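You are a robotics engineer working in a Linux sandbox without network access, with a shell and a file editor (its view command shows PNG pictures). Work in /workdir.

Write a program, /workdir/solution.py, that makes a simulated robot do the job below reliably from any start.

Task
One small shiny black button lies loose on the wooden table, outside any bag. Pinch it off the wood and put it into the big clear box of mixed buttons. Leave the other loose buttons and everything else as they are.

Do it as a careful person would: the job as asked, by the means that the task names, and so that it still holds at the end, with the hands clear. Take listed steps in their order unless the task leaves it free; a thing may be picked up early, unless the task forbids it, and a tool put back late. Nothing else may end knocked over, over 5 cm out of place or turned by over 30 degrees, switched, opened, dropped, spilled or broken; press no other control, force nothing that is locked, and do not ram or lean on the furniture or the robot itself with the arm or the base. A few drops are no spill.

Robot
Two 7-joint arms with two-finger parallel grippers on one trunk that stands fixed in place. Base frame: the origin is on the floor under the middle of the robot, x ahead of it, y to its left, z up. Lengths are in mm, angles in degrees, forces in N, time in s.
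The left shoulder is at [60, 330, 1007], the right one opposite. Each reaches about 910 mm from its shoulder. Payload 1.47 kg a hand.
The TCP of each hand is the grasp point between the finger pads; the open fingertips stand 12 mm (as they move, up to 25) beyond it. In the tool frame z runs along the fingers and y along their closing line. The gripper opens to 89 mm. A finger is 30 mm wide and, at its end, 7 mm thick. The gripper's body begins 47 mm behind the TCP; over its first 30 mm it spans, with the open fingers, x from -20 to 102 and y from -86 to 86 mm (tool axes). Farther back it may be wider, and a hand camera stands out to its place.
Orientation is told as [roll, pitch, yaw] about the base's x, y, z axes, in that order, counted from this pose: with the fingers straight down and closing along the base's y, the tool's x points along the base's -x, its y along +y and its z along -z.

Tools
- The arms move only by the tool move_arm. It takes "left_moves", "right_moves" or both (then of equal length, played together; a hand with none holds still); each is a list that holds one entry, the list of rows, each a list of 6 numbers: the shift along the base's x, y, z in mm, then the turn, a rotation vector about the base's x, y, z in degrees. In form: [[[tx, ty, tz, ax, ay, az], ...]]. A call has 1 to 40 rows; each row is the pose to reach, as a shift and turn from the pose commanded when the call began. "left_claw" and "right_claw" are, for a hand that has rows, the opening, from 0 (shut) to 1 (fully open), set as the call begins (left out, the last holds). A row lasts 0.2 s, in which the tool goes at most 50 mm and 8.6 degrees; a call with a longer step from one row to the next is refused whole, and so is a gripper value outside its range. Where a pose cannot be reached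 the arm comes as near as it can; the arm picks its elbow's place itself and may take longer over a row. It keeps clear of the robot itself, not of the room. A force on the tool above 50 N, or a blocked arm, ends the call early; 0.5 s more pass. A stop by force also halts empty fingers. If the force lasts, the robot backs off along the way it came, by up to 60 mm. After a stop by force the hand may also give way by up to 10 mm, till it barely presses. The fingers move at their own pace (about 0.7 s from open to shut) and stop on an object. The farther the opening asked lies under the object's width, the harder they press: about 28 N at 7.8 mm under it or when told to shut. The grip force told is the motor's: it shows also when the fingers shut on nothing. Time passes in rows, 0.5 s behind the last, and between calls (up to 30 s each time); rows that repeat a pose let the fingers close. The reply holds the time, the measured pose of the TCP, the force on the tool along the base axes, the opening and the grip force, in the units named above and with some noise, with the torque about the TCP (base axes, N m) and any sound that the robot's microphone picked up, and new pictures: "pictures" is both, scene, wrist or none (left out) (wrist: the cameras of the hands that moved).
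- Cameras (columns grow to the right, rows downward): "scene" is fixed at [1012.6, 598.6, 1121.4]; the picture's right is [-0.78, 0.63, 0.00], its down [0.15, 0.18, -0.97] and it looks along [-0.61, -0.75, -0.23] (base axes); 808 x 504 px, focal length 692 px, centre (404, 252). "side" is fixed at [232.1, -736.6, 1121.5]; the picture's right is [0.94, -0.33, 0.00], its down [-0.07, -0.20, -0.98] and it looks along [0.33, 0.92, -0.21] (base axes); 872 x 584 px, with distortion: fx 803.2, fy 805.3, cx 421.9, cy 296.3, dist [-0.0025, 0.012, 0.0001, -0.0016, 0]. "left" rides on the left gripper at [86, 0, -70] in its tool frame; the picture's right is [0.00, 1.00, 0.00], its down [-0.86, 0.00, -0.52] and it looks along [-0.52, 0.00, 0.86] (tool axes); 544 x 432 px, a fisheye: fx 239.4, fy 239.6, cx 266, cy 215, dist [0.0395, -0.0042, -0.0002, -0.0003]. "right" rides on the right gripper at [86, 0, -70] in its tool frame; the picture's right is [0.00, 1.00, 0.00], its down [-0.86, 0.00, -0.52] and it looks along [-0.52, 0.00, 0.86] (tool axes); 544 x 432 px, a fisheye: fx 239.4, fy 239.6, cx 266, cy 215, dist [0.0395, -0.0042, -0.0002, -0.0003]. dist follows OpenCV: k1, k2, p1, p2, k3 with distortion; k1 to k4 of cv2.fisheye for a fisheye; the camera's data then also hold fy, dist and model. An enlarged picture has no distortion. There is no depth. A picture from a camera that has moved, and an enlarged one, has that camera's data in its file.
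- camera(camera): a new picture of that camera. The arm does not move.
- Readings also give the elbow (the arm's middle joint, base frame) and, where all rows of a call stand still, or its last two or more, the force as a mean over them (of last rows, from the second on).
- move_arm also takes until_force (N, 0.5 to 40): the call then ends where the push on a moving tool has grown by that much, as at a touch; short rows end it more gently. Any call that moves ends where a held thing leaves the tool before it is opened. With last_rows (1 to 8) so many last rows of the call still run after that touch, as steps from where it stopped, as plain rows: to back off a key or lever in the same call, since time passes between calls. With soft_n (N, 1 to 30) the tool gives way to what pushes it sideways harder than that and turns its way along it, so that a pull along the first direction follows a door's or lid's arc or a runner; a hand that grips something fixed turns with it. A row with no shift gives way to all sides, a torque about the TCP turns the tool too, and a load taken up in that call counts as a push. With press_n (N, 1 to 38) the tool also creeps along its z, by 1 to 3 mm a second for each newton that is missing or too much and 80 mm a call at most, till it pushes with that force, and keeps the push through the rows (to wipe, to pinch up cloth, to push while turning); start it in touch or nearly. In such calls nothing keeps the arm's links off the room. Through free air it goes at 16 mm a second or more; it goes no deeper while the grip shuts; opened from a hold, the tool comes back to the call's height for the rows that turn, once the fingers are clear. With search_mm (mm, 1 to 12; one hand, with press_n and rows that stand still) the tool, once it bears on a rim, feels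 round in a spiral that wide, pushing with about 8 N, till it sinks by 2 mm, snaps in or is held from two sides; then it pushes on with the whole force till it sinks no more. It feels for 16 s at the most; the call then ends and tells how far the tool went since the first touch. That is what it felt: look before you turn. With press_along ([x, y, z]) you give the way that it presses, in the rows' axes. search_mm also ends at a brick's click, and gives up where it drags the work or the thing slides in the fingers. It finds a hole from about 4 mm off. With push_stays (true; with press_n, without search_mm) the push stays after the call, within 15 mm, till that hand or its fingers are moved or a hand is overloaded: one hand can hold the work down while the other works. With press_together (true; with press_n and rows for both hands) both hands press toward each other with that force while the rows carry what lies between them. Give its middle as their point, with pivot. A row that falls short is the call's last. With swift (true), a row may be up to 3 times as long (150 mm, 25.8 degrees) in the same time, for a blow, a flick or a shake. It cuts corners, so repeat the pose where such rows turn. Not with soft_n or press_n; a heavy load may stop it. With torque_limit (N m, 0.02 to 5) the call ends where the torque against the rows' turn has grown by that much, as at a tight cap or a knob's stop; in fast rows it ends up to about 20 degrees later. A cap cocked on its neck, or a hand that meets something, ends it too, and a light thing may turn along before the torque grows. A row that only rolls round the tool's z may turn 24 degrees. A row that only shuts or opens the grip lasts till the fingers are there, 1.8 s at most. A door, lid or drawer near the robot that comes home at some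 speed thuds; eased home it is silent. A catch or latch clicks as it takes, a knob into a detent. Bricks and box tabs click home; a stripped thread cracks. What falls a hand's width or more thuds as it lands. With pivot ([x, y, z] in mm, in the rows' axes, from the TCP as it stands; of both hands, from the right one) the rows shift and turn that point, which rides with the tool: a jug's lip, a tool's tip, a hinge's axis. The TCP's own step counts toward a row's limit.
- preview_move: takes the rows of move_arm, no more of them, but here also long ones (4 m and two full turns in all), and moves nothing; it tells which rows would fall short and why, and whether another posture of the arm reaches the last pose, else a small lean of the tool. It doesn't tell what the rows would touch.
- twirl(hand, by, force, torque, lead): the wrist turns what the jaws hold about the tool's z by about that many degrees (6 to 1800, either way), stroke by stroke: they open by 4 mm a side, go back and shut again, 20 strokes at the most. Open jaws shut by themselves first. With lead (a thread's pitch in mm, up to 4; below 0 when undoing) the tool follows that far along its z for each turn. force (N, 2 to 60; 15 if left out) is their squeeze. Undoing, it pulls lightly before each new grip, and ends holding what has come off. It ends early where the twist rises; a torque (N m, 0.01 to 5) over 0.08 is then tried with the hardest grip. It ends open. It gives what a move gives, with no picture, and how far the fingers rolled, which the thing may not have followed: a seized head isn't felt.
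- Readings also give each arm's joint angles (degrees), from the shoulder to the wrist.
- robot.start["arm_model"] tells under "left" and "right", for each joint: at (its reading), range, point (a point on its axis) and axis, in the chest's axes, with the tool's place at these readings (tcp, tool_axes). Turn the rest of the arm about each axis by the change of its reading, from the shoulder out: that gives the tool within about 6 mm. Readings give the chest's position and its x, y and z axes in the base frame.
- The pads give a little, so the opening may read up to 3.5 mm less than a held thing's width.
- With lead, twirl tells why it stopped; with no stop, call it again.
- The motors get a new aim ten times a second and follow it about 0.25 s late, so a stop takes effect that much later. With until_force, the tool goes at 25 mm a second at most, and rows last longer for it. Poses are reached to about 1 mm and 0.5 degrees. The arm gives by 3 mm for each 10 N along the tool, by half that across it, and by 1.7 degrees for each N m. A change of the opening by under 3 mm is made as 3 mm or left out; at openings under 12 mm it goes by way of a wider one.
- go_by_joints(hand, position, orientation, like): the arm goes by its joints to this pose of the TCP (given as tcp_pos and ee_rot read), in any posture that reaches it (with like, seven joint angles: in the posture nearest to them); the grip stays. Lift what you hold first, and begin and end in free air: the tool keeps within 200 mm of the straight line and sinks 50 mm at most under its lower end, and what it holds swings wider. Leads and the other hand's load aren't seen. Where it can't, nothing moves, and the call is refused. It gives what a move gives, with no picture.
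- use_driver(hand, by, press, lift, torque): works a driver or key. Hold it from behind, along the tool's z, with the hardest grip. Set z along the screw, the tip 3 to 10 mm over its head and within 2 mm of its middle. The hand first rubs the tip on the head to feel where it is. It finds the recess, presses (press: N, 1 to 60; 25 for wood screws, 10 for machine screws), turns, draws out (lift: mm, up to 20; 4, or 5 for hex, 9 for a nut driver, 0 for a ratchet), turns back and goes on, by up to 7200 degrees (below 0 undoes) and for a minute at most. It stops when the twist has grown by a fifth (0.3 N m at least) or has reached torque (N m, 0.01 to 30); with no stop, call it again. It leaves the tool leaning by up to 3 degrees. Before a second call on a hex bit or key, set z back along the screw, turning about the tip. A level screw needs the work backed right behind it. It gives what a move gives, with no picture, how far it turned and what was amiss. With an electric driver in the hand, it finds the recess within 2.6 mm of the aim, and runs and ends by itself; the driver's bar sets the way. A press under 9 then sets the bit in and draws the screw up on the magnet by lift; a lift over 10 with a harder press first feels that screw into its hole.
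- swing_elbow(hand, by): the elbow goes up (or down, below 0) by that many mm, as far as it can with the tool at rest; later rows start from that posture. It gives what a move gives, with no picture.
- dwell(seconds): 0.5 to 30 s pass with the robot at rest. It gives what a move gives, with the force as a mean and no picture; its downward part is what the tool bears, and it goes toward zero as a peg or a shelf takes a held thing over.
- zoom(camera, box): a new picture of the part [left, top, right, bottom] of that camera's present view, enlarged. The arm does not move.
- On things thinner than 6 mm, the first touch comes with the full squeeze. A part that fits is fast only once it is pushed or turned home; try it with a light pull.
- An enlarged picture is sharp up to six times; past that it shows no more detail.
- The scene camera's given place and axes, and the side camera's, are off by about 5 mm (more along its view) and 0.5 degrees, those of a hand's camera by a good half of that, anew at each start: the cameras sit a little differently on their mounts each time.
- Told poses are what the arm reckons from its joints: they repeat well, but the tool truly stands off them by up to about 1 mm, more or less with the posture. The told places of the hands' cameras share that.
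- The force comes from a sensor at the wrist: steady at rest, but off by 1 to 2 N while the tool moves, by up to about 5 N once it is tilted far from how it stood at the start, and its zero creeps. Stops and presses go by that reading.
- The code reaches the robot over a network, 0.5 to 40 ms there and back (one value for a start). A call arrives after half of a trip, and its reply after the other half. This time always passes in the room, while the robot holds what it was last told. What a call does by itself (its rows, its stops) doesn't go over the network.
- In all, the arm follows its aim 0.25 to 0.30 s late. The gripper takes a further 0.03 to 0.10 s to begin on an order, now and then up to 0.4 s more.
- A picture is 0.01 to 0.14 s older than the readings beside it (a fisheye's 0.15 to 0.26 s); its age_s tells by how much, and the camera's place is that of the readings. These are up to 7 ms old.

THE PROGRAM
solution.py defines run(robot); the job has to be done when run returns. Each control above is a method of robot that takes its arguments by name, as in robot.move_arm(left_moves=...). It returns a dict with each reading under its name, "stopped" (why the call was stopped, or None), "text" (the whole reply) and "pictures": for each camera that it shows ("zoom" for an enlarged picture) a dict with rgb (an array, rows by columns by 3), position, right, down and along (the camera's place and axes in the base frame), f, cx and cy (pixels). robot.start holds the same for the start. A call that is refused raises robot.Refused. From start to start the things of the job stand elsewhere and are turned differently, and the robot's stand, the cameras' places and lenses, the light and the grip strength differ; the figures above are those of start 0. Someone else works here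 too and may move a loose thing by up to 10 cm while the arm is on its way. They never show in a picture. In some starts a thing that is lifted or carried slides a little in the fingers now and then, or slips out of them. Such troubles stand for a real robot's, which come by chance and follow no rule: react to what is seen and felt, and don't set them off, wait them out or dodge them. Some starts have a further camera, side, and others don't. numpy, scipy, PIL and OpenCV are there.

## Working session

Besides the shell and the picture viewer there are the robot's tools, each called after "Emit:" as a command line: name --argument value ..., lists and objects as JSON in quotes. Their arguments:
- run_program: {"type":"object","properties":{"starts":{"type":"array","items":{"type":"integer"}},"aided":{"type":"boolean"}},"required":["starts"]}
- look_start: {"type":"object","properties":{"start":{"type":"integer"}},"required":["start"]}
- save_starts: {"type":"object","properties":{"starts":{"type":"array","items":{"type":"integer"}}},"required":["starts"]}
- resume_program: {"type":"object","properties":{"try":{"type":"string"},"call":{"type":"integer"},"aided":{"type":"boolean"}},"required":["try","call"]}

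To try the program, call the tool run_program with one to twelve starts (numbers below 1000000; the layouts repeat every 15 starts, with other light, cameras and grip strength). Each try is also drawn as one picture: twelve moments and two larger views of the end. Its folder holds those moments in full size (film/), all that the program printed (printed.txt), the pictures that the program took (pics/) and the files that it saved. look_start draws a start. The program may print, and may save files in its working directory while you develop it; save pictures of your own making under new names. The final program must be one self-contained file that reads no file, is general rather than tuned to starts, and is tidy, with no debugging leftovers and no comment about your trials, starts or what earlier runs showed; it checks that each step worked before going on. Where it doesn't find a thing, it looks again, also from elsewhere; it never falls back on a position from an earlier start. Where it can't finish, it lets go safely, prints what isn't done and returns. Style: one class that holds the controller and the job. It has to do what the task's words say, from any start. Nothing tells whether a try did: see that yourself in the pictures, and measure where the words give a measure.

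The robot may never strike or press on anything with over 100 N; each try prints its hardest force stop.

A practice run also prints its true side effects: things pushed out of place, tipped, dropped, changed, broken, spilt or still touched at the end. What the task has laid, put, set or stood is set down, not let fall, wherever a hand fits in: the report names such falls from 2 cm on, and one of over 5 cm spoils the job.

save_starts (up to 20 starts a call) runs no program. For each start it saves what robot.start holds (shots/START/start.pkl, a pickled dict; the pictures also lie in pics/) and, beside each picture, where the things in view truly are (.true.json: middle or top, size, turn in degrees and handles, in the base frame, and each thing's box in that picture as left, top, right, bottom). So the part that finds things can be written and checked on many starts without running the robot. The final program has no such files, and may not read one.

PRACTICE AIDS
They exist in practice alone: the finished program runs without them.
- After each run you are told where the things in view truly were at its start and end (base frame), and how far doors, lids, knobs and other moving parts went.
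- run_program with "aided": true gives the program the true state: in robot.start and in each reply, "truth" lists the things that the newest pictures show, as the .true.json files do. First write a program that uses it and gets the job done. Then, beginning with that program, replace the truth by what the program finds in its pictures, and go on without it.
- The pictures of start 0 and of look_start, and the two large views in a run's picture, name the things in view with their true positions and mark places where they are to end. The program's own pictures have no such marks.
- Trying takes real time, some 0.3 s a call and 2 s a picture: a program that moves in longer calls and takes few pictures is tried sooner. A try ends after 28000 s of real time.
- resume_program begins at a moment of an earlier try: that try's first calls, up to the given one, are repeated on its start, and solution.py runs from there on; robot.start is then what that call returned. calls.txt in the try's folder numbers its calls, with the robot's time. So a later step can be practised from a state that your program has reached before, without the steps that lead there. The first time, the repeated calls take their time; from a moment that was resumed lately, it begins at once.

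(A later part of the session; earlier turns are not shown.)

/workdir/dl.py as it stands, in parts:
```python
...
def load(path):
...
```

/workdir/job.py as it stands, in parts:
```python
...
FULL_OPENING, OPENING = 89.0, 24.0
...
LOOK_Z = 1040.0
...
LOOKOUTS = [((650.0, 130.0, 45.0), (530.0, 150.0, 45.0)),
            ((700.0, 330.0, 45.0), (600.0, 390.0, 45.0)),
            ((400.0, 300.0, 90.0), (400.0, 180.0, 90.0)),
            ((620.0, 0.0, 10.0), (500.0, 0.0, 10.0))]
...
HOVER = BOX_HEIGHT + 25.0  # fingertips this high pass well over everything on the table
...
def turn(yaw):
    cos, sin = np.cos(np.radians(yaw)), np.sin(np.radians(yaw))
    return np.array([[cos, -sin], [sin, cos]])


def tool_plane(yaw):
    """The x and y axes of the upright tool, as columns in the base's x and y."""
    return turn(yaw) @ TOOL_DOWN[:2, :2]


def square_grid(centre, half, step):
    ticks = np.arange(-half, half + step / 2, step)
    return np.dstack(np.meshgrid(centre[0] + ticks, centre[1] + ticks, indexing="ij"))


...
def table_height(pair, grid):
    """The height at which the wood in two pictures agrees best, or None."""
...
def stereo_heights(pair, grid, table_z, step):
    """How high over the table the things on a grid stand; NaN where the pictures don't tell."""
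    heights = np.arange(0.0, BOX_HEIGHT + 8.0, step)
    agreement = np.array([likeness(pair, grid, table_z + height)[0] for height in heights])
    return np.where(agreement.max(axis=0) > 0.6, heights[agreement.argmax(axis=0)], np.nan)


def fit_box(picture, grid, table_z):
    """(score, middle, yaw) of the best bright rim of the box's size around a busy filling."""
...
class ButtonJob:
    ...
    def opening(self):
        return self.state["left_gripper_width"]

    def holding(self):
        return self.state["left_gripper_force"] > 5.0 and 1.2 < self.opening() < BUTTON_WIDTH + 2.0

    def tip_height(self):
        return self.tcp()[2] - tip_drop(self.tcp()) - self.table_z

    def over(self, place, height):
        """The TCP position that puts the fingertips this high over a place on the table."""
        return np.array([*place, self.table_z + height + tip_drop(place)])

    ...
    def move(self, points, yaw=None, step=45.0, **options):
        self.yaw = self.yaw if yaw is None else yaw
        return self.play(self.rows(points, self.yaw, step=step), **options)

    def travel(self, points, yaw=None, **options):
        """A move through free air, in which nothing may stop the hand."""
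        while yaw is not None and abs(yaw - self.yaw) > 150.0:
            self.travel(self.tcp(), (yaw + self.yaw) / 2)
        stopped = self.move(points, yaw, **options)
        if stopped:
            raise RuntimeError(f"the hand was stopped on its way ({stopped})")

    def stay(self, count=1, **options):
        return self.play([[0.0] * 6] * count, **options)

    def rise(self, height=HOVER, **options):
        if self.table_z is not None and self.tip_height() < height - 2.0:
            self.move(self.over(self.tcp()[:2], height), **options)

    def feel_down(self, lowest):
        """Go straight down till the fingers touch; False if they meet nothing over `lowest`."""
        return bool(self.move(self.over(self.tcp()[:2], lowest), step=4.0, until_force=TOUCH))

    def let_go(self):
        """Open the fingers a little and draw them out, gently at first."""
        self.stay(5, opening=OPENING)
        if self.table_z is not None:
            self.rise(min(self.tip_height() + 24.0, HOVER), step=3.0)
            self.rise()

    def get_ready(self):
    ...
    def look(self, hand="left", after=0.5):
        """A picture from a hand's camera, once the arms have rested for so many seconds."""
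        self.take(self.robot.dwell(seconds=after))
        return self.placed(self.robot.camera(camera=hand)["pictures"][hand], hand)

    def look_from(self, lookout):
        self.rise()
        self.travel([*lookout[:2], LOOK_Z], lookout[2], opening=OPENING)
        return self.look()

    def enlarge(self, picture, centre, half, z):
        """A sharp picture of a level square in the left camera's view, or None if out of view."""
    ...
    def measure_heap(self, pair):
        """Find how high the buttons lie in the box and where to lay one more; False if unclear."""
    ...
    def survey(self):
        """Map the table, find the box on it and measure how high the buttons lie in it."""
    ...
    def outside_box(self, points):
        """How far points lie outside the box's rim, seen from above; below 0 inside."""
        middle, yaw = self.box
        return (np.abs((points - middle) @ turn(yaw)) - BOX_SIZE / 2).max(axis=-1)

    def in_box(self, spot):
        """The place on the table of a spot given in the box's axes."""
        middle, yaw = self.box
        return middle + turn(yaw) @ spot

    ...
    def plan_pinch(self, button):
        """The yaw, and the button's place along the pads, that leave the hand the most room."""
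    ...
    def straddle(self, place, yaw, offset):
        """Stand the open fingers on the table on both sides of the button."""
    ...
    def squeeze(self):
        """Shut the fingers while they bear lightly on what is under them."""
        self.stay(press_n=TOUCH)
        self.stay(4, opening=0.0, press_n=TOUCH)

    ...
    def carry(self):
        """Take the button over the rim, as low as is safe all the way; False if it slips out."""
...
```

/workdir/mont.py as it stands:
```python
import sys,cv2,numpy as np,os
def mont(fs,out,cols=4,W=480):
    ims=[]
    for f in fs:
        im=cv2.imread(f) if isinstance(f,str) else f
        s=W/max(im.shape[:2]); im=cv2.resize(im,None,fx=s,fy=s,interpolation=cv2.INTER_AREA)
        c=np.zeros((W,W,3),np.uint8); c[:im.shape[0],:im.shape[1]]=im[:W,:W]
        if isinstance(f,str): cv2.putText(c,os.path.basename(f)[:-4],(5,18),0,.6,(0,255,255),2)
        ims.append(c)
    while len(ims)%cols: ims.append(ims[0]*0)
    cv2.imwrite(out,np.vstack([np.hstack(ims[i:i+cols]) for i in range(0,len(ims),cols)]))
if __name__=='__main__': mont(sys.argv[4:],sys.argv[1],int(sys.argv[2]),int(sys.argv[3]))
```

```bash
cd /workdir; python3 - <<'E'
import pickle
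L=pickle.load(open('runs/028_start47/log.pkl','rb'))
seen={}
for t,n,k,o in L[:12]:
    for x in o.get('truth') or []: seen[(x['name'],str(x.get('centre')))]=x
for x in seen.values(): print({k:v for k,v in x.items() if k not in('box','foot_top_z','yaw','tilt')})
E
```

```text
{'name': 'small button', 'centre': [536.0, 95.0, 741.0], 'size': [12.0, 12.0, 3.0]}
{'name': 'button box', 'centre': [722.0, -70.0, 779.0], 'size': [262.0, 178.0, 78.0]}
{'name': 'baseball cap', 'centre': [577.0, 317.0, 768.0], 'corners': [[693.0, 376.0, 750.0], [621.0, 464.0, 745.0], [428.0, 288.0, 740.0], [520.0, 191.0, 748.0]], 'top_z': 812.0}
{'name': 'large button', 'centre': [608.0, 44.0, 742.0], 'size': [21.0, 20.0, 4.0]}
{'name': 'zip bag', 'centre': [581.0, 124.0, 740.0], 'corners': [[576.0, 173.0, 741.0], [533.0, 138.0, 741.0], [589.0, 73.0, 740.0], [631.0, 109.0, 740.0]], 'top_z': 741.0}
{'name': 'large button', 'centre': [625.0, 71.0, 742.0], 'size': [21.0, 20.0, 4.0]}
{'name': 'large button', 'centre': [652.0, 87.0, 742.0], 'size': [21.0, 20.0, 4.0]}
{'name': 'small button', 'centre': [692.0, 109.0, 741.0], 'size': [12.0, 12.0, 3.0]}
{'name': 'zip bag', 'centre': [720.0, 133.0, 741.0], 'corners': [[768.0, 124.0, 742.0], [708.0, 183.0, 741.0], [669.0, 145.0, 740.0], [729.0, 85.0, 742.0]], 'top_z': 743.0}
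{'name': 'zip bag', 'centre': [752.0, 191.0, 740.0], 'corners': [[802.0, 204.0, 742.0], [763.0, 242.0, 741.0], [703.0, 181.0, 740.0], [743.0, 142.0, 740.0]], 'top_z': 742.0}
{'name': 'zip bag', 'centre': [752.0, 209.0, 741.0], 'corners': [[801.0, 203.0, 742.0], [736.0, 258.0, 740.0], [701.0, 217.0, 740.0], [765.0, 161.0, 742.0]], 'top_z': 743.0}
{'name': 'zip bag', 'centre': [776.0, 124.0, 743.0], 'corners': [[817.0, 153.0, 749.0], [767.0, 174.0, 741.0], [736.0, 96.0, 742.0], [782.0, 81.0, 756.0]], 'top_z': 756.0}
{'name': 'zip bag', 'centre': [783.0, 235.0, 742.0], 'corners': [[832.0, 233.0, 751.0], [763.0, 283.0, 741.0], [732.0, 238.0, 740.0], [801.0, 190.0, 741.0]], 'top_z': 751.0}
{'name': 'large button', 'centre': [778.0, 40.0, 742.0], 'size': [21.0, 20.0, 4.0]}
{'name': 'bag of large cream buttons', 'centre': [822.0, 84.0, 753.0], 'size': [65.0, 108.0, 26.0]}
{'name': 'bag of a few white buttons', 'centre': [802.0, 285.0, 743.0], 'size': [120.0, 86.0, 7.0]}
{'name': 'bag of blue buttons', 'centre': [839.0, 117.0, 746.0], 'size': [94.0, 112.0, 11.0]}
{'name': 'bag of small yellow buttons', 'centre': [892.0, -20.0, 749.0], 'size': [67.0, 85.0, 18.0]}
{'name': 'bag of small yellow buttons', 'centre': [878.0, 39.0, 752.0], 'size': [83.0, 137.0, 23.0]}
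{'name': 'new zip bag', 'centre': [921.0, -125.0, 745.0], 'corners': [[959.0, -95.0, 746.0], [908.0, -77.0, 744.0], [881.0, -157.0, 743.0], [933.0, -175.0, 745.0]], 'top_z': 747.0}
{'name': 'new zip bag', 'centre': [923.0, -122.0, 747.0], 'corners': [[962.0, -92.0, 748.0], [909.0, -75.0, 746.0], [883.0, -155.0, 746.0], [935.0, -173.0, 747.0]], 'top_z': 750.0}
{'name': 'bag of blue buttons', 'centre': [877.0, 69.0, 748.0], 'size': [90.0, 114.0, 15.0]}
{'name': 'new zip bag', 'centre': [924.0, -127.0, 744.0], 'corners': [[959.0, -93.0, 744.0], [906.0, -80.0, 743.0], [888.0, -164.0, 743.0], [941.0, -176.0, 744.0]], 'top_z': 745.0}
{'name': 'lilac tub', 'centre': [938.0, -130.0, 766.0], 'size': [146.0, 146.0, 52.0]}
```

```bash
cd /workdir; cat > exp13.py <<'E'
import pickle
class Y(ButtonJob):
    def take(self, reply):
        ButtonJob.take(self, reply)
        b = [t for t in reply.get("truth") or [] if t["name"] == "small button" and t["size"][0] == 12.0]
        if len(b) == 2 and reply.get("time_s"):
            self.rec.append((reply["time_s"], *b[0]["centre"], b[0]["tilt"], *b[1]["centre"], b[1]["tilt"]))
    def true_pinch(self, k):
        self.look_from(LOOKOUTS[0][1]); self.look(); self.stay()
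        place = np.array(self.rec[-1][1 + 4 * k:3 + 4 * k]); self.last_place = place
        if self.outside_box(place) < 0 or self.rec[-1][3 + 4 * k] < 730 or self.rec[-1][3 + 4 * k] > 748: return None
        pic = self.enlarge(self.look(), place, 70.0, self.table_z)
        if pic is None: return None
        yaw, offset = self.plan_pinch({"place": place, "picture": pic, "on_edge": False, "axis": np.zeros(2)})
        if self.straddle(place, yaw, offset):
            self.squeeze()
            if self.holding(): return True
        self.missed_yaws.append(yaw); return False
    def one(self, k, gap, spot=None, T=32):
        self.missed_yaws = []
        for _ in range(4):
            r = self.true_pinch(k)
            if r is None: return "none"
            if spot is not None: self.landing = np.array(spot, float)
            if r and self.carry(): break
            self.let_go()
        else: return "nopinch"
        self.feel_down(self.heap_top + gap)
        if not self.holding(): self.let_go(); return "late slip"
        i = len(self.rec) - 1
        self.let_go(); self.travel([*LOOKOUTS[0][1][:2], LOOK_Z], 45.0)
        n = len(self.rec) - i
        for _ in range(T): self.take(self.robot.dwell(seconds=0.5))
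        R = np.array(self.rec[i:]); P = R[:, 1 + 4 * k:4 + 4 * k]; tilt = R[:, 4 + 4 * k]
        d = np.linalg.norm(np.diff(P, axis=0), axis=1); dt = np.abs(np.diff(tilt))
        s = "".join("!" if v > 40 else "X" if v >= 9.5 else str(int(round(v))) if v > 1.5 else "," if v > 0 or t > 1 else "." for v, t in zip(d, dt))
        L = np.c_[(P[:, :2] - self.box[0]) @ turn(self.box[1]), P[:, 2] - 740]
        self.marks.append((k, i, len(self.rec)))
        return f"{s[:n - 1]}|{s[n - 1:]} " + ">".join(",".join(f"{v:.0f}" for v in L[j]) for j in (0, -1))
    def go(self, variants):
        self.rec, self.marks = [], []; self.get_ready(); self.survey()
        try:
            for k, v in enumerate(variants):
                if k: self.measure_heap([self.look_from(l) for l in self.lookouts])
                print(k, f"{self.heap_top:.0f}", self.one(k, *v))
        finally:
            pickle.dump((self.rec, self.marks, self.box), open("y.pkl", "wb"))
        self.rise(); self.move([300.0, 620.0, 1150.0], 150.0)
E
cat job.py exp13.py > solution.py; cat >> solution.py <<'E'
def run(robot):
    Y(robot).go([(3.0,), (3.0,)])
E
python3 -c "import solution"
```

```text
(no output)
```

Emit:
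run_program --starts '[77,78,79,80,81,82]' --aided true

```text
start 77: the program ran to its end; ended at 169 s after 120 calls; force stops 0; side effects: none; picture: runs/043_start77/film.png
truly, at the start (base frame, mm): small button middle [536.0, 95.0, 741.0], turned 137.0 degrees; button box middle [722.0, -70.0, 779.0], turned -44.0 degrees; zip bag middle [581.0, 124.0, 740.0]; baseball cap middle [577.0, 317.0, 768.0]
truly, at the end (base frame, mm): small button middle [693.0, -29.0, 744.0], turned -143.0 degrees; button box middle [722.0, -70.0, 779.0], turned -44.0 degrees
0 67 none
1 59 nopinch

start 78: the program ran to its end; ended at 212 s after 155 calls; force stops 0; side effects: none; picture: runs/043_start78/film.png
truly, at the start (base frame, mm): small button middle [439.0, 176.0, 741.0], turned 110.0 degrees; button box middle [687.0, -35.0, 779.0], turned -44.0 degrees; baseball cap middle [542.0, 352.0, 768.0]; zip bag middle [546.0, 160.0, 740.0]; large button middle [590.0, 107.0, 742.0], turned 12.0 degrees; large button middle [573.0, 79.0, 742.0], turned 52.0 degrees; large button middle [616.0, 122.0, 742.0], turned -28.0 degrees; small button middle [656.0, 144.0, 741.0], turned 79.0 degrees; zip bag middle [685.0, 169.0, 741.0]
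truly, at the end (base frame, mm): small button middle [716.0, -19.0, 792.0], turned 138.0 degrees; button box middle [687.0, -35.0, 779.0], turned -44.0 degrees
0 70 X,..|3,3,,...,,.,,,,,,,82,,.......... 4,16,76>10,28,55
1 61 nopinch

start 79: the program ran to its end; ended at 234 s after 175 calls; force stops 0; side effects: small button was let fall 4 cm into its place; picture: runs/043_start79/film.png
truly, at the start (base frame, mm): small button middle [474.0, 209.0, 741.0], turned -42.0 degrees; button box middle [722.0, -71.0, 779.0], turned -44.0 degrees; baseball cap middle [578.0, 316.0, 768.0]; large button middle [608.0, 43.0, 742.0], turned 52.0 degrees; large button middle [625.0, 71.0, 742.0], turned 12.0 degrees; zip bag middle [581.0, 124.0, 740.0]; large button middle [652.0, 87.0, 742.0], turned -28.0 degrees
truly, at the end (base frame, mm): small button middle [759.0, -57.0, 782.0], turned -152.0 degrees; button box middle [722.0, -71.0, 779.0], turned -44.0 degrees
0 75 X,.,|..,...,.......,..,.,,,.,,......5 7,29,86>13,34,45
1 68 nopinch

start 80: the program ran to its end; ended at 241 s after 185 calls; force stops 0; side effects: button blue was pushed out of place; picture: runs/043_start80/film.png
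truly, at the start (base frame, mm): small button middle [415.0, 275.0, 741.0], turned 134.0 degrees; button box middle [722.0, 0.0, 779.0], turned -44.0 degrees; baseball cap middle [577.0, 387.0, 768.0]; zip bag middle [581.0, 195.0, 740.0]; large button middle [608.0, 114.0, 742.0], turned 52.0 degrees
truly, at the end (base frame, mm): small button middle [679.0, 14.0, 793.0], turned 115.0 degrees; button box middle [722.0, 0.0, 779.0], turned -44.0 degrees
0 70 X,,,|..,.,...,..........,............ -24,-24,74>-29,-22,52
1 62 8,...|....,,.......................... -44,16,66>-48,19,59

start 81: the program ran to its end; ended at 214 s after 164 calls; force stops 0; side effects: button blue was pushed out of place; button black was dropped, not set down; small button was let fall 7 cm into its place; picture: runs/043_start81/film.png
truly, at the start (base frame, mm): small button middle [641.0, 251.0, 741.0], turned 159.0 degrees; button box middle [687.0, -35.0, 779.0], turned -44.0 degrees; baseball cap middle [542.0, 352.0, 768.0]; large button middle [573.0, 79.0, 742.0], turned 52.0 degrees; large button middle [590.0, 107.0, 742.0], turned 12.0 degrees; zip bag middle [546.0, 160.0, 740.0]; large button middle [616.0, 122.0, 742.0], turned -28.0 degrees
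truly, at the end (base frame, mm): small button middle [649.0, 100.0, 741.0], turned 31.0 degrees; button box middle [687.0, -35.0, 779.0], turned -44.0 degrees
0 70 none
1 69 X,.,|...! 12,11,76>79,53,50

start 82: the program ran to its end; ended at 206 s after 161 calls; force stops 0; side effects: bag white labels tipped; spilled 164 ml or g; zip bag was pushed out of place; something was spilt; picture: runs/043_start82/film.png
truly, at the start (base frame, mm): small button middle [407.0, 206.0, 741.0], turned -171.0 degrees; button box middle [722.0, -71.0, 779.0], turned -44.0 degrees; large button middle [608.0, 43.0, 742.0], turned 52.0 degrees; large button middle [625.0, 71.0, 742.0], turned 12.0 degrees; zip bag middle [581.0, 124.0, 740.0]
truly, at the end (base frame, mm): small button middle [861.0, 162.0, 746.0], turned 96.0 degrees; button box middle [839.0, 140.0, 781.0], turned 32.0 degrees
0 71 nopinch
1 65 .....|................................ -138,107,1>-138,107,1
```

```bash
cd /workdir; python3 - <<'E'
import pickle,numpy as np,job as J
np.set_printoptions(suppress=True,precision=1,linewidth=200)
rec,marks,box=pickle.load(open('runs/043_start81/y.pkl','rb')); R=np.array(rec); print(marks,len(R))
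print(R[:3]); print(R[marks[0][1]-3:])
for s in (77,82):
    rec,marks,box=pickle.load(open(f'runs/043_start{s}/y.pkl','rb')); R=np.array(rec)
    k=np.r_[True,np.abs(np.diff(R[:,[1,2,3,5,6,7]],axis=0)).max(1)>25]; print(s); print(R[k][:14])
E
```

```text
[(1, 84, 93)] 93
[[  5.7 641.  251.  741.    0.  656.  144.  741.    0. ]
 [  7.  641.  251.  741.    0.  656.  144.  741.    0. ]
 [  8.  641.  251.  741.    0.  656.  144.  741.    0. ]]
[[162.9 649.  100.  741.    0.  622.  158.  741.    0. ]
 [167.2 649.  100.  741.    0.  702.  -32.  823.    6. ]
 [168.2 649.  100.  741.    0.  702.  -32.  823.    6. ]
 [170.4 649.  100.  741.    0.  702.  -32.  816.    6. ]
 [172.1 649.  100.  741.    0.  708.  -32.  797.   14. ]
 [174.5 649.  100.  741.    0.  707.  -32.  797.   13. ]
 [175.3 649.  100.  741.    0.  707.  -32.  797.   13. ]
 [177.4 649.  100.  741.    0.  706.  -32.  797.   12. ]
 [178.4 649.  100.  741.    0.  706.  -32.  797.   13. ]
 [179.5 649.  100.  741.    0.  706.  -32.  797.   13. ]
 [180.5 649.  100.  741.    0.  706.  -32.  797.   13. ]
 [181.5 649.  100.  741.    0.  780.  -49.  790.  143. ]]
77
[[  3.4 536.   95.  741.    0.  692.  109.  741.    0. ]
 [ 34.5 691.  -29.  781.   73.  692.  109.  741.    0. ]
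 [ 36.5 694.  -26.  755.  152.  692.  109.  741.    0. ]]
82
[[ 12.3 407.  206.  741.    0.  692.  108.  741.    0. ]
 [ 39.1 506.  114.  741.    0.  692.  108.  741.    0. ]
 [ 66.5 589.   51.  741.    0.  692.  108.  741.    0. ]
 [124.9 726.  -20.  793.  146.  692.  108.  741.    0. ]
 [174.2 887.  122.  749.  155.  694.  105.  741.    0. ]]
```

View /workdir/runs/043_start82/film.png

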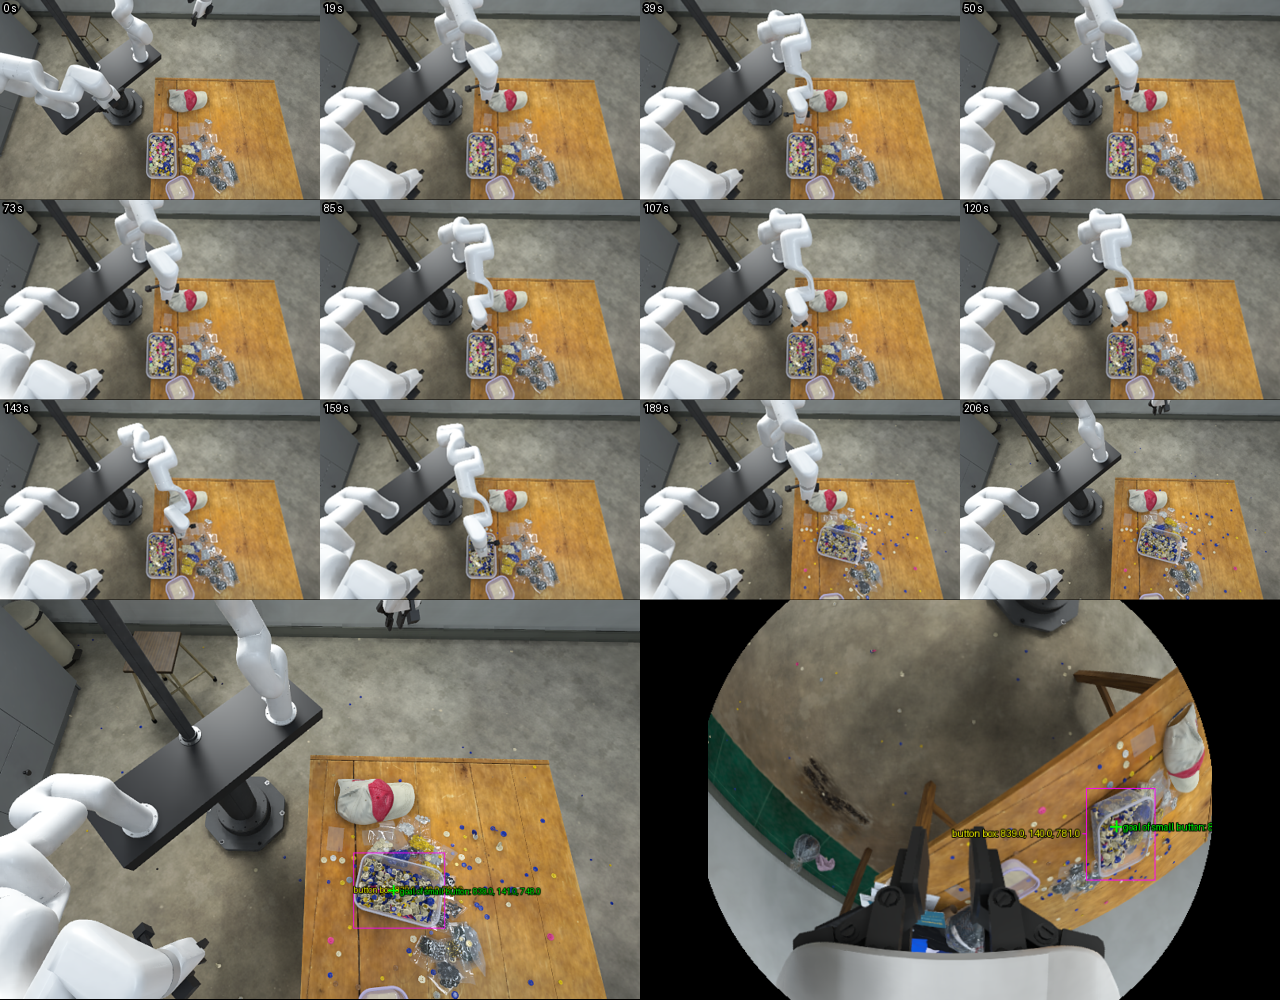

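```bash
cd /workdir; tail -62 runs/043_start82/calls.txt | head -36 | awk '{printf "%s:%s:%s  ", $1,$2,substr($4,1,4)}'; echo; ls runs/043_start82/pics | grep png | tail -8 | tr '\n' ' '; python3 - <<'E'
import pickle,numpy as np,job as J
np.set_printoptions(suppress=True,precision=1,linewidth=200)
rec,marks,box=pickle.load(open('runs/043_start82/y.pkl','rb')); R=np.array(rec); print(marks,len(R))
i=marks[0][1]; print(R[i-6:i+14])
E
f=($(ls runs/043_start82/pics/*.png | tail -5)); python3 mont.py v/m.png 3 520 ${f[@]} runs/043_start82/film/09_159s.png
```

```text
100:129.0:came  101:129.7:move  102:130.7:dwel  103:130.7:came  104:130.7:zoom  105:134.1:move  106:137.3:move  107:143.4:move  108:144.4:dwel  109:144.4:came  110:144.4:zoom  111:145.4:move  112:147.2:move  113:148.2:dwel  114:148.2:came  115:148.2:zoom  116:149.0:move  117:151.1:move  118:152.1:dwel  119:152.1:came  120:156.1:move  121:157.1:dwel  122:157.1:came  123:159.2:move  124:160.9:move  125:163.2:move  126:163.9:move  127:167.1:move  128:170.2:move  129:171.2:dwel  130:172.2:dwel  131:173.2:dwel  132:174.2:dwel  133:175.2:dwel  134:176.2:dwel  135:177.2:dwel  
121_left.png 122_zoom.png 129_left.png 130_zoom.png 134_left.png 135_zoom.png 140_right.png 143_right.png [(1, 33, 71)] 71
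[[148.2 727.  -20.  793.  144.  692.  108.  741.    0. ]
 [149.  727.  -20.  793.  144.  692.  108.  741.    0. ]
 [151.1 727.  -20.  793.  144.  695.  106.  741.    0. ]
 [152.1 727.  -20.  793.  144.  695.  106.  741.    0. ]
 [156.1 733.  -31.  788.  104.  694.  105.  741.    0. ]
 [157.1 731.  -29.  786.   63.  694.  105.  741.    0. ]
 [159.2 733.  -29.  769.   70.  694.  105.  741.    0. ]
 [160.9 730.  -34.  752.   43.  694.  105.  741.    0. ]
 [163.2 730.  -34.  752.   45.  694.  105.  741.    0. ]
 [163.9 735.  -38.  752.   45.  694.  105.  741.    0. ]
 [167.1 756.  -53.  753.   49.  694.  105.  741.    0. ]
 [170.2 763.  -57.  754.   59.  694.  105.  741.    0. ]
 [171.2 772.  -56.  753.   68.  694.  105.  741.    0. ]
 [172.2 772.  -56.  753.   69.  694.  105.  741.    0. ]
 [173.2 777.  -59.  754.   65.  694.  105.  741.    0. ]
 [174.2 887.  122.  749.  155.  694.  105.  741.    0. ]
 [175.2 872.  145.  748.   14.  694.  105.  741.    0. ]
 [176.2 865.  148.  745.    2.  694.  105.  741.    0. ]
 [177.2 865.  154.  746.    2.  694.  105.  741.    0. ]
 [178.2 864.  155.  746.    2.  694.  105.  741.    0. ]]
```

View /workdir/v/m.png

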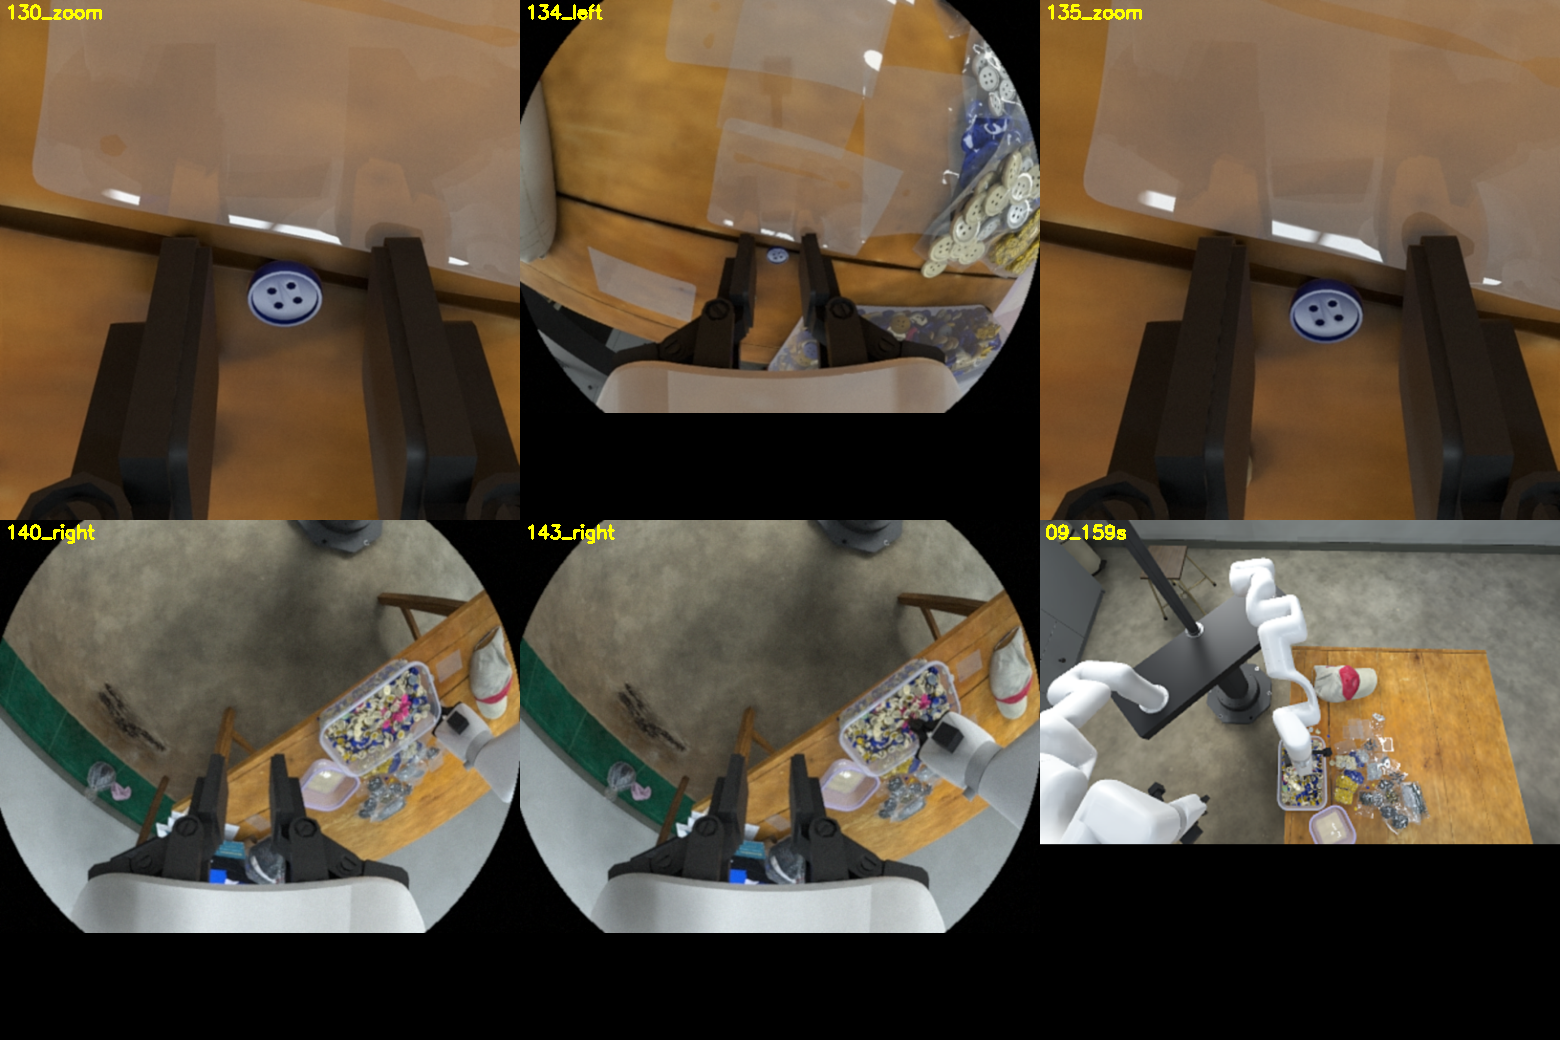

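```bash
cd /workdir; python3 - <<'E'
import json,numpy as np
j=json.load(open('runs/043_start82/pics/134_left.json')); r=j['right']; print(r, np.degrees(np.arctan2(r[1],r[0]))-90)
s=open('exp13.py').read()
old=s[s.index("        pic = self.enlarge"):s.index("    def one(")]
new='''        if k:
            yaw = round((np.degrees(np.arctan2(%f, %f)) - 90 + 10) %% 360)
            self.travel(self.over(place - tool_plane(yaw) @ [11.0, 0.0], HOVER), yaw); self.feel_down(-20)
        else:
            pic = self.enlarge(self.look(), place, 70.0, self.table_z)
            if pic is None: return None
            yaw, offset = self.plan_pinch({"place": place, "picture": pic, "on_edge": False, "axis": np.zeros(2)})
            if not self.straddle(place, yaw, offset): self.missed_yaws.append(yaw); return False
        self.squeeze()
        if self.holding() and self.opening() > 8: return True
        self.missed_yaws.append(yaw); return False
''' % (r[1], r[0])
s=s.replace(old,new)
s=s.replace("def one(self, k, gap, spot=None, T=32):","def one(self, k, gap, hold=0, wide=OPENING, spot=None, T=32):")
s=s.replace('''        if not self.holding(): self.let_go(); return "late slip"
        i = len(self.rec) - 1
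        self.let_go(); self.travel''','''        if hold: self.take(self.robot.dwell(seconds=hold))
        i = len(self.rec) - 1; late = "" if self.holding() else " late slip"
        self.stay(3, opening=wide); self.rise(self.tip_height() + 24.0, step=3.0); self.rise(); self.travel''')
s=s.replace('''for v in L[j]) for j in (0, -1))''','''for v in L[j]) for j in (0, -1)) + late''')
s=s.replace("                if k: self.measure_heap([self.look_from(l) for l in self.lookouts])\n","")
s=s.replace("if self.outside_box(place) < 0 or","if self.outside_box(place) < -12 or")
s=s.replace("for _ in range(4):","for _ in range(4 if k == 0 else 1):")
open('exp13.py','w').write(s)
E
cat job.py exp13.py > solution.py; cat >> solution.py <<'E'
def run(robot):
    Y(robot).go([(-16.0, 10.0, 18.0), (-16.0, 10.0, 18.0)])
E
python3 -c "import solution"
```

```text
[0.8683, -0.4961, -0.0042] -119.74132807031032
```

Emit:
run_program --starts '[83,84,85,86,87,88]' --aided true

```text
start 83: the program ran to its end; ended at 131 s after 82 calls; force stops 0; side effects: none; picture: runs/044_start83/film.png
truly, at the start (base frame, mm): small button middle [450.0, 275.0, 741.0], turned -94.0 degrees; button box middle [722.0, 0.0, 779.0], turned -44.0 degrees; baseball cap middle [578.0, 387.0, 768.0]; zip bag middle [581.0, 195.0, 740.0]; large button middle [625.0, 142.0, 742.0], turned 12.0 degrees; large button middle [652.0, 157.0, 742.0], turned -28.0 degrees; large button middle [608.0, 114.0, 742.0], turned 52.0 degrees
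truly, at the end (base frame, mm): small button middle [726.0, 12.0, 795.0], turned -93.0 degrees; button box middle [722.0, 0.0, 779.0], turned -44.0 degrees
0 70 37..|.,.,.....,,,...,..,..,...,...,,, 1,12,60>0,13,55
1 70 nopinch

start 84: the program ran to its end; ended at 149 s after 104 calls; force stops 0; side effects: button black was dropped, not set down; small button was let fall 6 cm into its place; picture: runs/044_start84/film.png
truly, at the start (base frame, mm): small button middle [421.0, 159.0, 741.0], turned 60.0 degrees; button box middle [722.0, -70.0, 779.0], turned -44.0 degrees; baseball cap middle [577.0, 317.0, 768.0]; zip bag middle [581.0, 124.0, 740.0]; large button middle [608.0, 44.0, 742.0], turned 52.0 degrees; large button middle [625.0, 71.0, 742.0], turned 12.0 degrees; large button middle [652.0, 87.0, 742.0], turned -28.0 degrees
truly, at the end (base frame, mm): small button middle [690.0, -60.0, 791.0], turned -32.0 degrees; button box middle [722.0, -70.0, 779.0], turned -44.0 degrees
0 71 !.,,|................................ 11,1,61>-28,-17,52
1 71 nopinch

start 85: the program ran to its end; ended at 125 s after 82 calls; force stops 0; side effects: button blue was pushed out of place; picture: runs/044_start85/film.png
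truly, at the start (base frame, mm): small button middle [428.0, 274.0, 741.0], turned 79.0 degrees; button box middle [722.0, 0.0, 779.0], turned -44.0 degrees; baseball cap middle [577.0, 387.0, 768.0]; zip bag middle [581.0, 195.0, 740.0]; large button middle [608.0, 114.0, 742.0], turned 52.0 degrees; large button middle [625.0, 142.0, 742.0], turned 12.0 degrees; large button middle [652.0, 158.0, 742.0], turned -28.0 degrees
truly, at the end (base frame, mm): small button middle [652.0, -16.0, 765.0], turned -120.0 degrees; button box middle [722.0, 0.0, 779.0], turned -44.0 degrees
0 69 XXX,|,,.....,...,,,,.,,,,.,,,...,,2.. -25,-26,54>-37,-57,27
1 69 nopinch

start 86: the program ran to its end; ended at 120 s after 82 calls; force stops 1, the hardest at 50 N; side effects: none; picture: runs/044_start86/film.png
truly, at the start (base frame, mm): small button middle [455.0, 189.0, 741.0], turned 50.0 degrees; button box middle [722.0, -71.0, 779.0], turned -44.0 degrees; baseball cap middle [578.0, 316.0, 768.0]; large button middle [608.0, 43.0, 742.0], turned 52.0 degrees
truly, at the end (base frame, mm): small button middle [730.0, -70.0, 797.0], turned 78.0 degrees; button box middle [722.0, -71.0, 779.0], turned -44.0 degrees
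0 71 22..|................................ 9,10,62>8,8,62
1 71 nopinch

start 87: the program ran to its end; ended at 114 s after 84 calls; force stops 0; side effects: small button was let fall 4 cm into its place; picture: runs/044_start87/film.png
truly, at the start (base frame, mm): small button middle [538.0, 53.0, 741.0], turned -79.0 degrees; button box middle [722.0, -71.0, 779.0], turned -44.0 degrees; zip bag middle [581.0, 124.0, 740.0]; baseball cap middle [578.0, 316.0, 768.0]; large button middle [608.0, 43.0, 742.0], turned 52.0 degrees; large button middle [625.0, 71.0, 742.0], turned 12.0 degrees
truly, at the end (base frame, mm): small button middle [669.0, -64.0, 785.0], turned -78.0 degrees; button box middle [722.0, -71.0, 779.0], turned -44.0 degrees
0 69 none
1 69 nopinch

start 88: the program ran to its end; ended at 126 s after 85 calls; force stops 0; side effects: none; picture: runs/044_start88/film.png
truly, at the start (base frame, mm): small button middle [401.0, 169.0, 741.0], turned -130.0 degrees; button box middle [687.0, -106.0, 779.0], turned -44.0 degrees; baseball cap middle [542.0, 281.0, 768.0]; zip bag middle [546.0, 89.0, 740.0]; large button middle [573.0, 8.0, 742.0], turned 52.0 degrees; large button middle [590.0, 36.0, 742.0], turned 12.0 degrees; large button middle [616.0, 52.0, 742.0], turned -28.0 degrees; zip bag middle [685.0, 98.0, 741.0]; zip bag middle [716.0, 174.0, 741.0]; zip bag middle [716.0, 156.0, 740.0]; large button middle [743.0, 4.0, 742.0], turned 110.0 degrees
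truly, at the end (base frame, mm): small button middle [695.0, -114.0, 787.0], turned 178.0 degrees; button box middle [687.0, -106.0, 779.0], turned -44.0 degrees
0 69 6X,7|.,,2,,,,,.,,......,.,........... 12,12,60>22,3,47
1 69 nopinch
```

```bash
cd /workdir; cat job.py > solution.py; cat >> solution.py <<'E'
def run(robot):
    j = ButtonJob(robot); j.get_ready(); j.survey(); out = []
    for spot in ((-110, 60), (-110, -60), (0, 70), (0, -70), (90, 0)):
        yaw = 10.0
        cam = j.in_box(np.array(spot, float))
        j.travel([*(cam - 86 * tool_plane(yaw)[:, 0]), 930.0], yaw)
        p = j.look(); z = j.enlarge(p, cam, 70.0, 790.0); out.append((p, z))
    import pickle; pickle.dump((out, j.box, j.seen_z), open("top.pkl", "wb"))
    j.move([300.0, 620.0, 1150.0], 150.0)
E
grep -n "" runs/044_start86/calls.txt | sed -n '60,82p' | cut -d: -f2 | awk '{printf "%s:%s:%s  ", $1,$2,substr($4,1,4)}'
```

```text
60:85.4:dwel  61:86.5:dwel  62:87.5:dwel  63:88.5:dwel  64:89.5:dwel  65:90.5:dwel  66:91.5:dwel  67:92.5:dwel  68:93.8:move  69:94.9:dwel  70:94.9:came  71:95.9:dwel  72:95.9:came  73:96.7:move  74:99.8:move  75:103.2:move  76:109.3:move  77:110.0:move  78:111.1:move  79:113.0:move  80:115.4:move  81:116.5:move  82:120.3:move  
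```

Emit:
run_program --starts '[0]' --aided true

```text
start 0: the program ran to its end; ended at 36 s after 29 calls; force stops 0; side effects: none; picture: runs/045_start0/film.png
truly, at the start (base frame, mm): small button middle [443.0, 164.0, 741.0], turned 13.0 degrees; button box middle [652.0, -70.0, 779.0], turned -44.0 degrees; baseball cap middle [507.0, 317.0, 768.0]; zip bag middle [511.0, 124.0, 740.0]; large button middle [554.0, 71.0, 742.0], turned 12.0 degrees; large button middle [581.0, 87.0, 742.0], turned -28.0 degrees; large button middle [538.0, 44.0, 742.0], turned 52.0 degrees; small button middle [621.0, 109.0, 741.0], turned 79.0 degrees; zip bag middle [649.0, 133.0, 741.0]; zip bag middle [681.0, 209.0, 741.0]; zip bag middle [681.0, 191.0, 740.0]; zip bag middle [713.0, 235.0, 742.0]
truly, at the end (base frame, mm): small button middle [443.0, 164.0, 741.0], turned 13.0 degrees; button box middle [652.0, -70.0, 779.0], turned -44.0 degrees
```

```bash
cd /workdir; python3 - <<'E'
import pickle,numpy as np,job as J,mont
out,box,z=pickle.load(open('runs/045_start0/top.pkl','rb'))
ims=[o[1]['rgb'][...,::-1].copy() for o in out]+[out[0][0]['rgb'][...,::-1].copy()]
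mont.mont(ims,'v/m.png',3,540)
E
```

```text
(no output)
```

View /workdir/v/m.png

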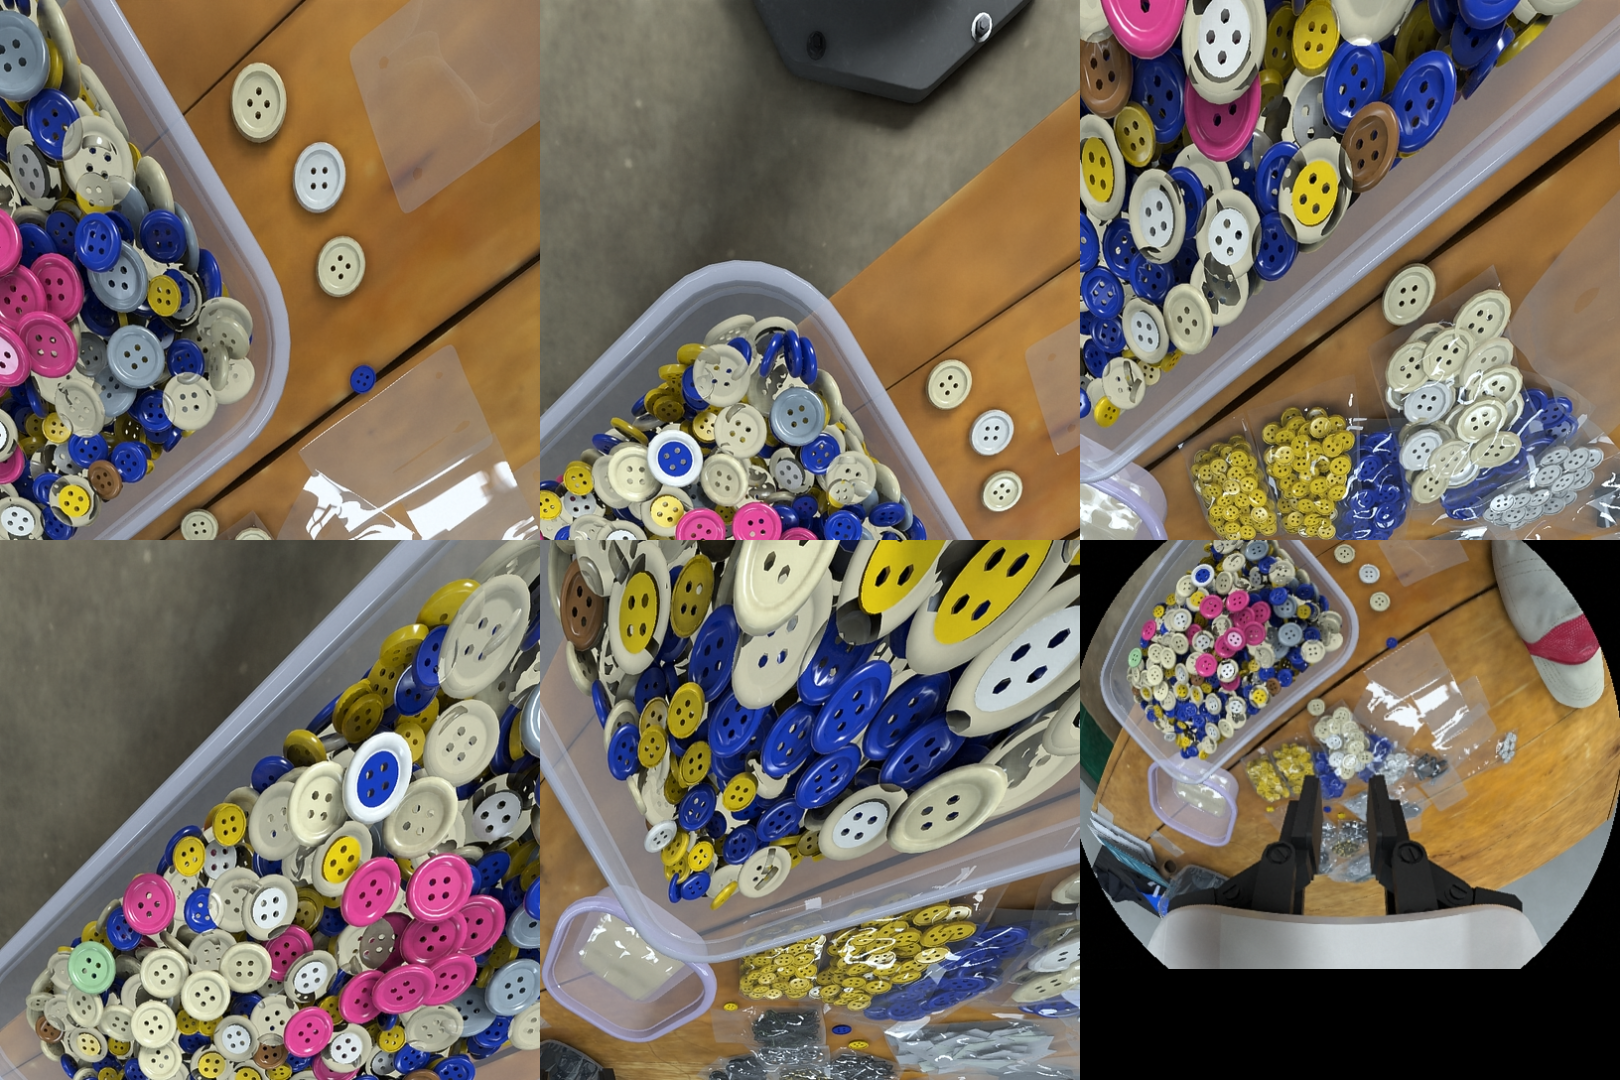

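```bash
cd /workdir; cat > t60.py <<'E'
import glob,json,cv2,numpy as np,job as J,sys
from multiprocessing import Pool
from scipy.spatial.transform import Rotation
def load(f):
    p=json.load(open(f[:-4]+'.json')); p={k:(np.array(v) if isinstance(v,list) else v) for k,v in p.items()}
    p['rgb']=cv2.imread(f)[...,::-1].copy(); p['tool']=Rotation.from_euler('z',45,degrees=True).as_matrix()@J.TOOL_DOWN
    return p
def one(r):
    fs=sorted(glob.glob(r+'/pics/0*_left.png'))[1:3]
    if len(fs)<2: return
    pair=[load(f) for f in fs]
    for p in pair: p.setdefault('model','fisheye'); p.setdefault('dist',[0.0395,-0.0042,-0.0002,-0.0003])
    m=J.square_grid(J.MAP_CENTRE,J.MAP_HALF,J.MAP_STEP); z=J.table_height(pair,m)
    if z is None: return
    s,mid,yaw=max((J.fit_box(p,m,z) for p in pair),key=lambda f:f[0])
    g=J.square_grid(mid,84.0,1.2); h=J.stereo_heights(pair,g,z,1.0); L=(g-mid)@J.turn(yaw); ins=-(np.abs(L)-J.BOX_SIZE/2).max(-1)
    v=h[ins>55]
    return r[5:],z,mid,yaw,np.isfinite(v).mean(),np.nanpercentile(v,[25,50,75,90,97]),h,g
if __name__=='__main__':
    R=[x for x in Pool(6).map(one,sorted(glob.glob('runs/04[034]*')+glob.glob('runs/039*'))) if x]
    import pickle; pickle.dump(R,open('heaps.pkl','wb'))
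    for x in R: print(x[0],x[1],x[2],x[3],round(x[4],2),x[5])
    print(np.mean([x[5] for x in R],0),np.std([x[5] for x in R],0))
E
python3 t60.py; cat runs/043_start79/pics/006_left.json
```

```text
039_start35 744.0 [722.   1.] -44 0.92 [60. 63. 66. 68. 71.]
039_start53 741.0 [719.   1.] -44 0.93 [58. 62. 65. 67. 70.]
039_start54 744.0 [716. -74.] -44 0.88 [57. 60. 63. 65. 68.]
039_start64 741.0 [725. -71.] -44 0.91 [63. 66. 69. 71. 73.]
039_start65 741.0 [722.   1.] -44 0.88 [60. 64. 67. 70. 71.]
039_start66 735.0 [686. -32.] -44 0.89 [59. 62. 65. 67. 69.]
039_start67 744.0 [716. -74.] -44 0.92 [59. 61. 64. 66. 68.]
039_start68 735.0 [722.  -5.] -44 0.93 [61. 65. 68. 70. 73.]
040_start100 744.0 [719.   1.] -44 0.92 [58. 61. 64. 67. 69.]
040_start101 741.0 [722. -68.] -44 0.91 [60. 63. 65. 67. 69.]
040_start102 744.0 [722. -68.] -44 0.91 [61. 63. 66. 68. 70.]
040_start103 744.0 [ 680. -101.] -44 0.93 [55. 59. 61. 64. 66.]
040_start104 735.0 [725. -65.] -42 0.84 [58. 62. 65. 68. 73.]
040_start105 744.0 [653. -74.] -44 0.85 [61. 65. 67. 69. 71.]
040_start106 747.0 [647. -74.] -44 0.83 [61. 64. 66. 68. 70.]
040_start107 741.0 [716. -68.] -44 0.9 [59. 62. 65. 67. 69.]
040_start108 744.0 [683. -35.] -44 0.86 [60. 63. 66. 68. 71.]
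040_start109 738.0 [725. -65.] -44 0.91 [60. 63. 65. 67. 69.]
040_start110 741.0 [725.   4.] -44 0.88 [59. 62. 66. 68. 71.]
040_start111 735.0 [686. -32.] -44 0.85 [61. 64. 67. 70. 73.]
043_start77 741.0 [719. -65.] -44 0.94 [57. 60. 63. 65. 67.]
043_start78 732.0 [692. -32.] -44 0.88 [59. 63. 65. 67. 70.]
043_start79 738.0 [722. -74.] -44 0.92 [64. 67. 70. 73. 75.]
043_start80 747.0 [716.   1.] -44 0.91 [59. 63. 66. 68. 70.]
043_start81 738.0 [686. -32.] -44 0.91 [59. 63. 65. 67. 70.]
043_start82 744.0 [719. -68.] -44 0.91 [61. 64. 66. 69. 71.]
044_start83 738.0 [716.   4.] -44 0.84 [58. 62. 65. 68. 70.]
044_start84 738.0 [722. -65.] -44 0.93 [60. 63. 66. 69. 71.]
044_start85 741.0 [719.   1.] -44 0.89 [58. 61. 64. 67. 69.]
044_start86 741.0 [716. -71.] -44 0.93 [61. 64. 67. 69. 71.]
044_start87 744.0 [716. -71.] -44 0.89 [58. 62. 64. 66. 69.]
044_start88 744.0 [ 677. -101.] -44 0.92 [59. 62. 64. 66. 69.]
[59.46875 62.75    65.46875 67.78125 70.1875 ] [1.74972096 1.67705098 1.73176888 1.7981653  1.84454432]
{"position": [589.5, 69.1, 1110.9], "right": [-0.7109, 0.7033, -0.0009], "down": [0.6021, 0.6091, 0.5163], "along": [0.3636, 0.3664, -0.8564], "f": 239.4, "cx": 266.0, "cy": 215.0, "fy": 239.6, "dist": [0.0395, -0.0042, -0.0002, -0.0003], "model": "fisheye", "age_s": 0.228}
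```

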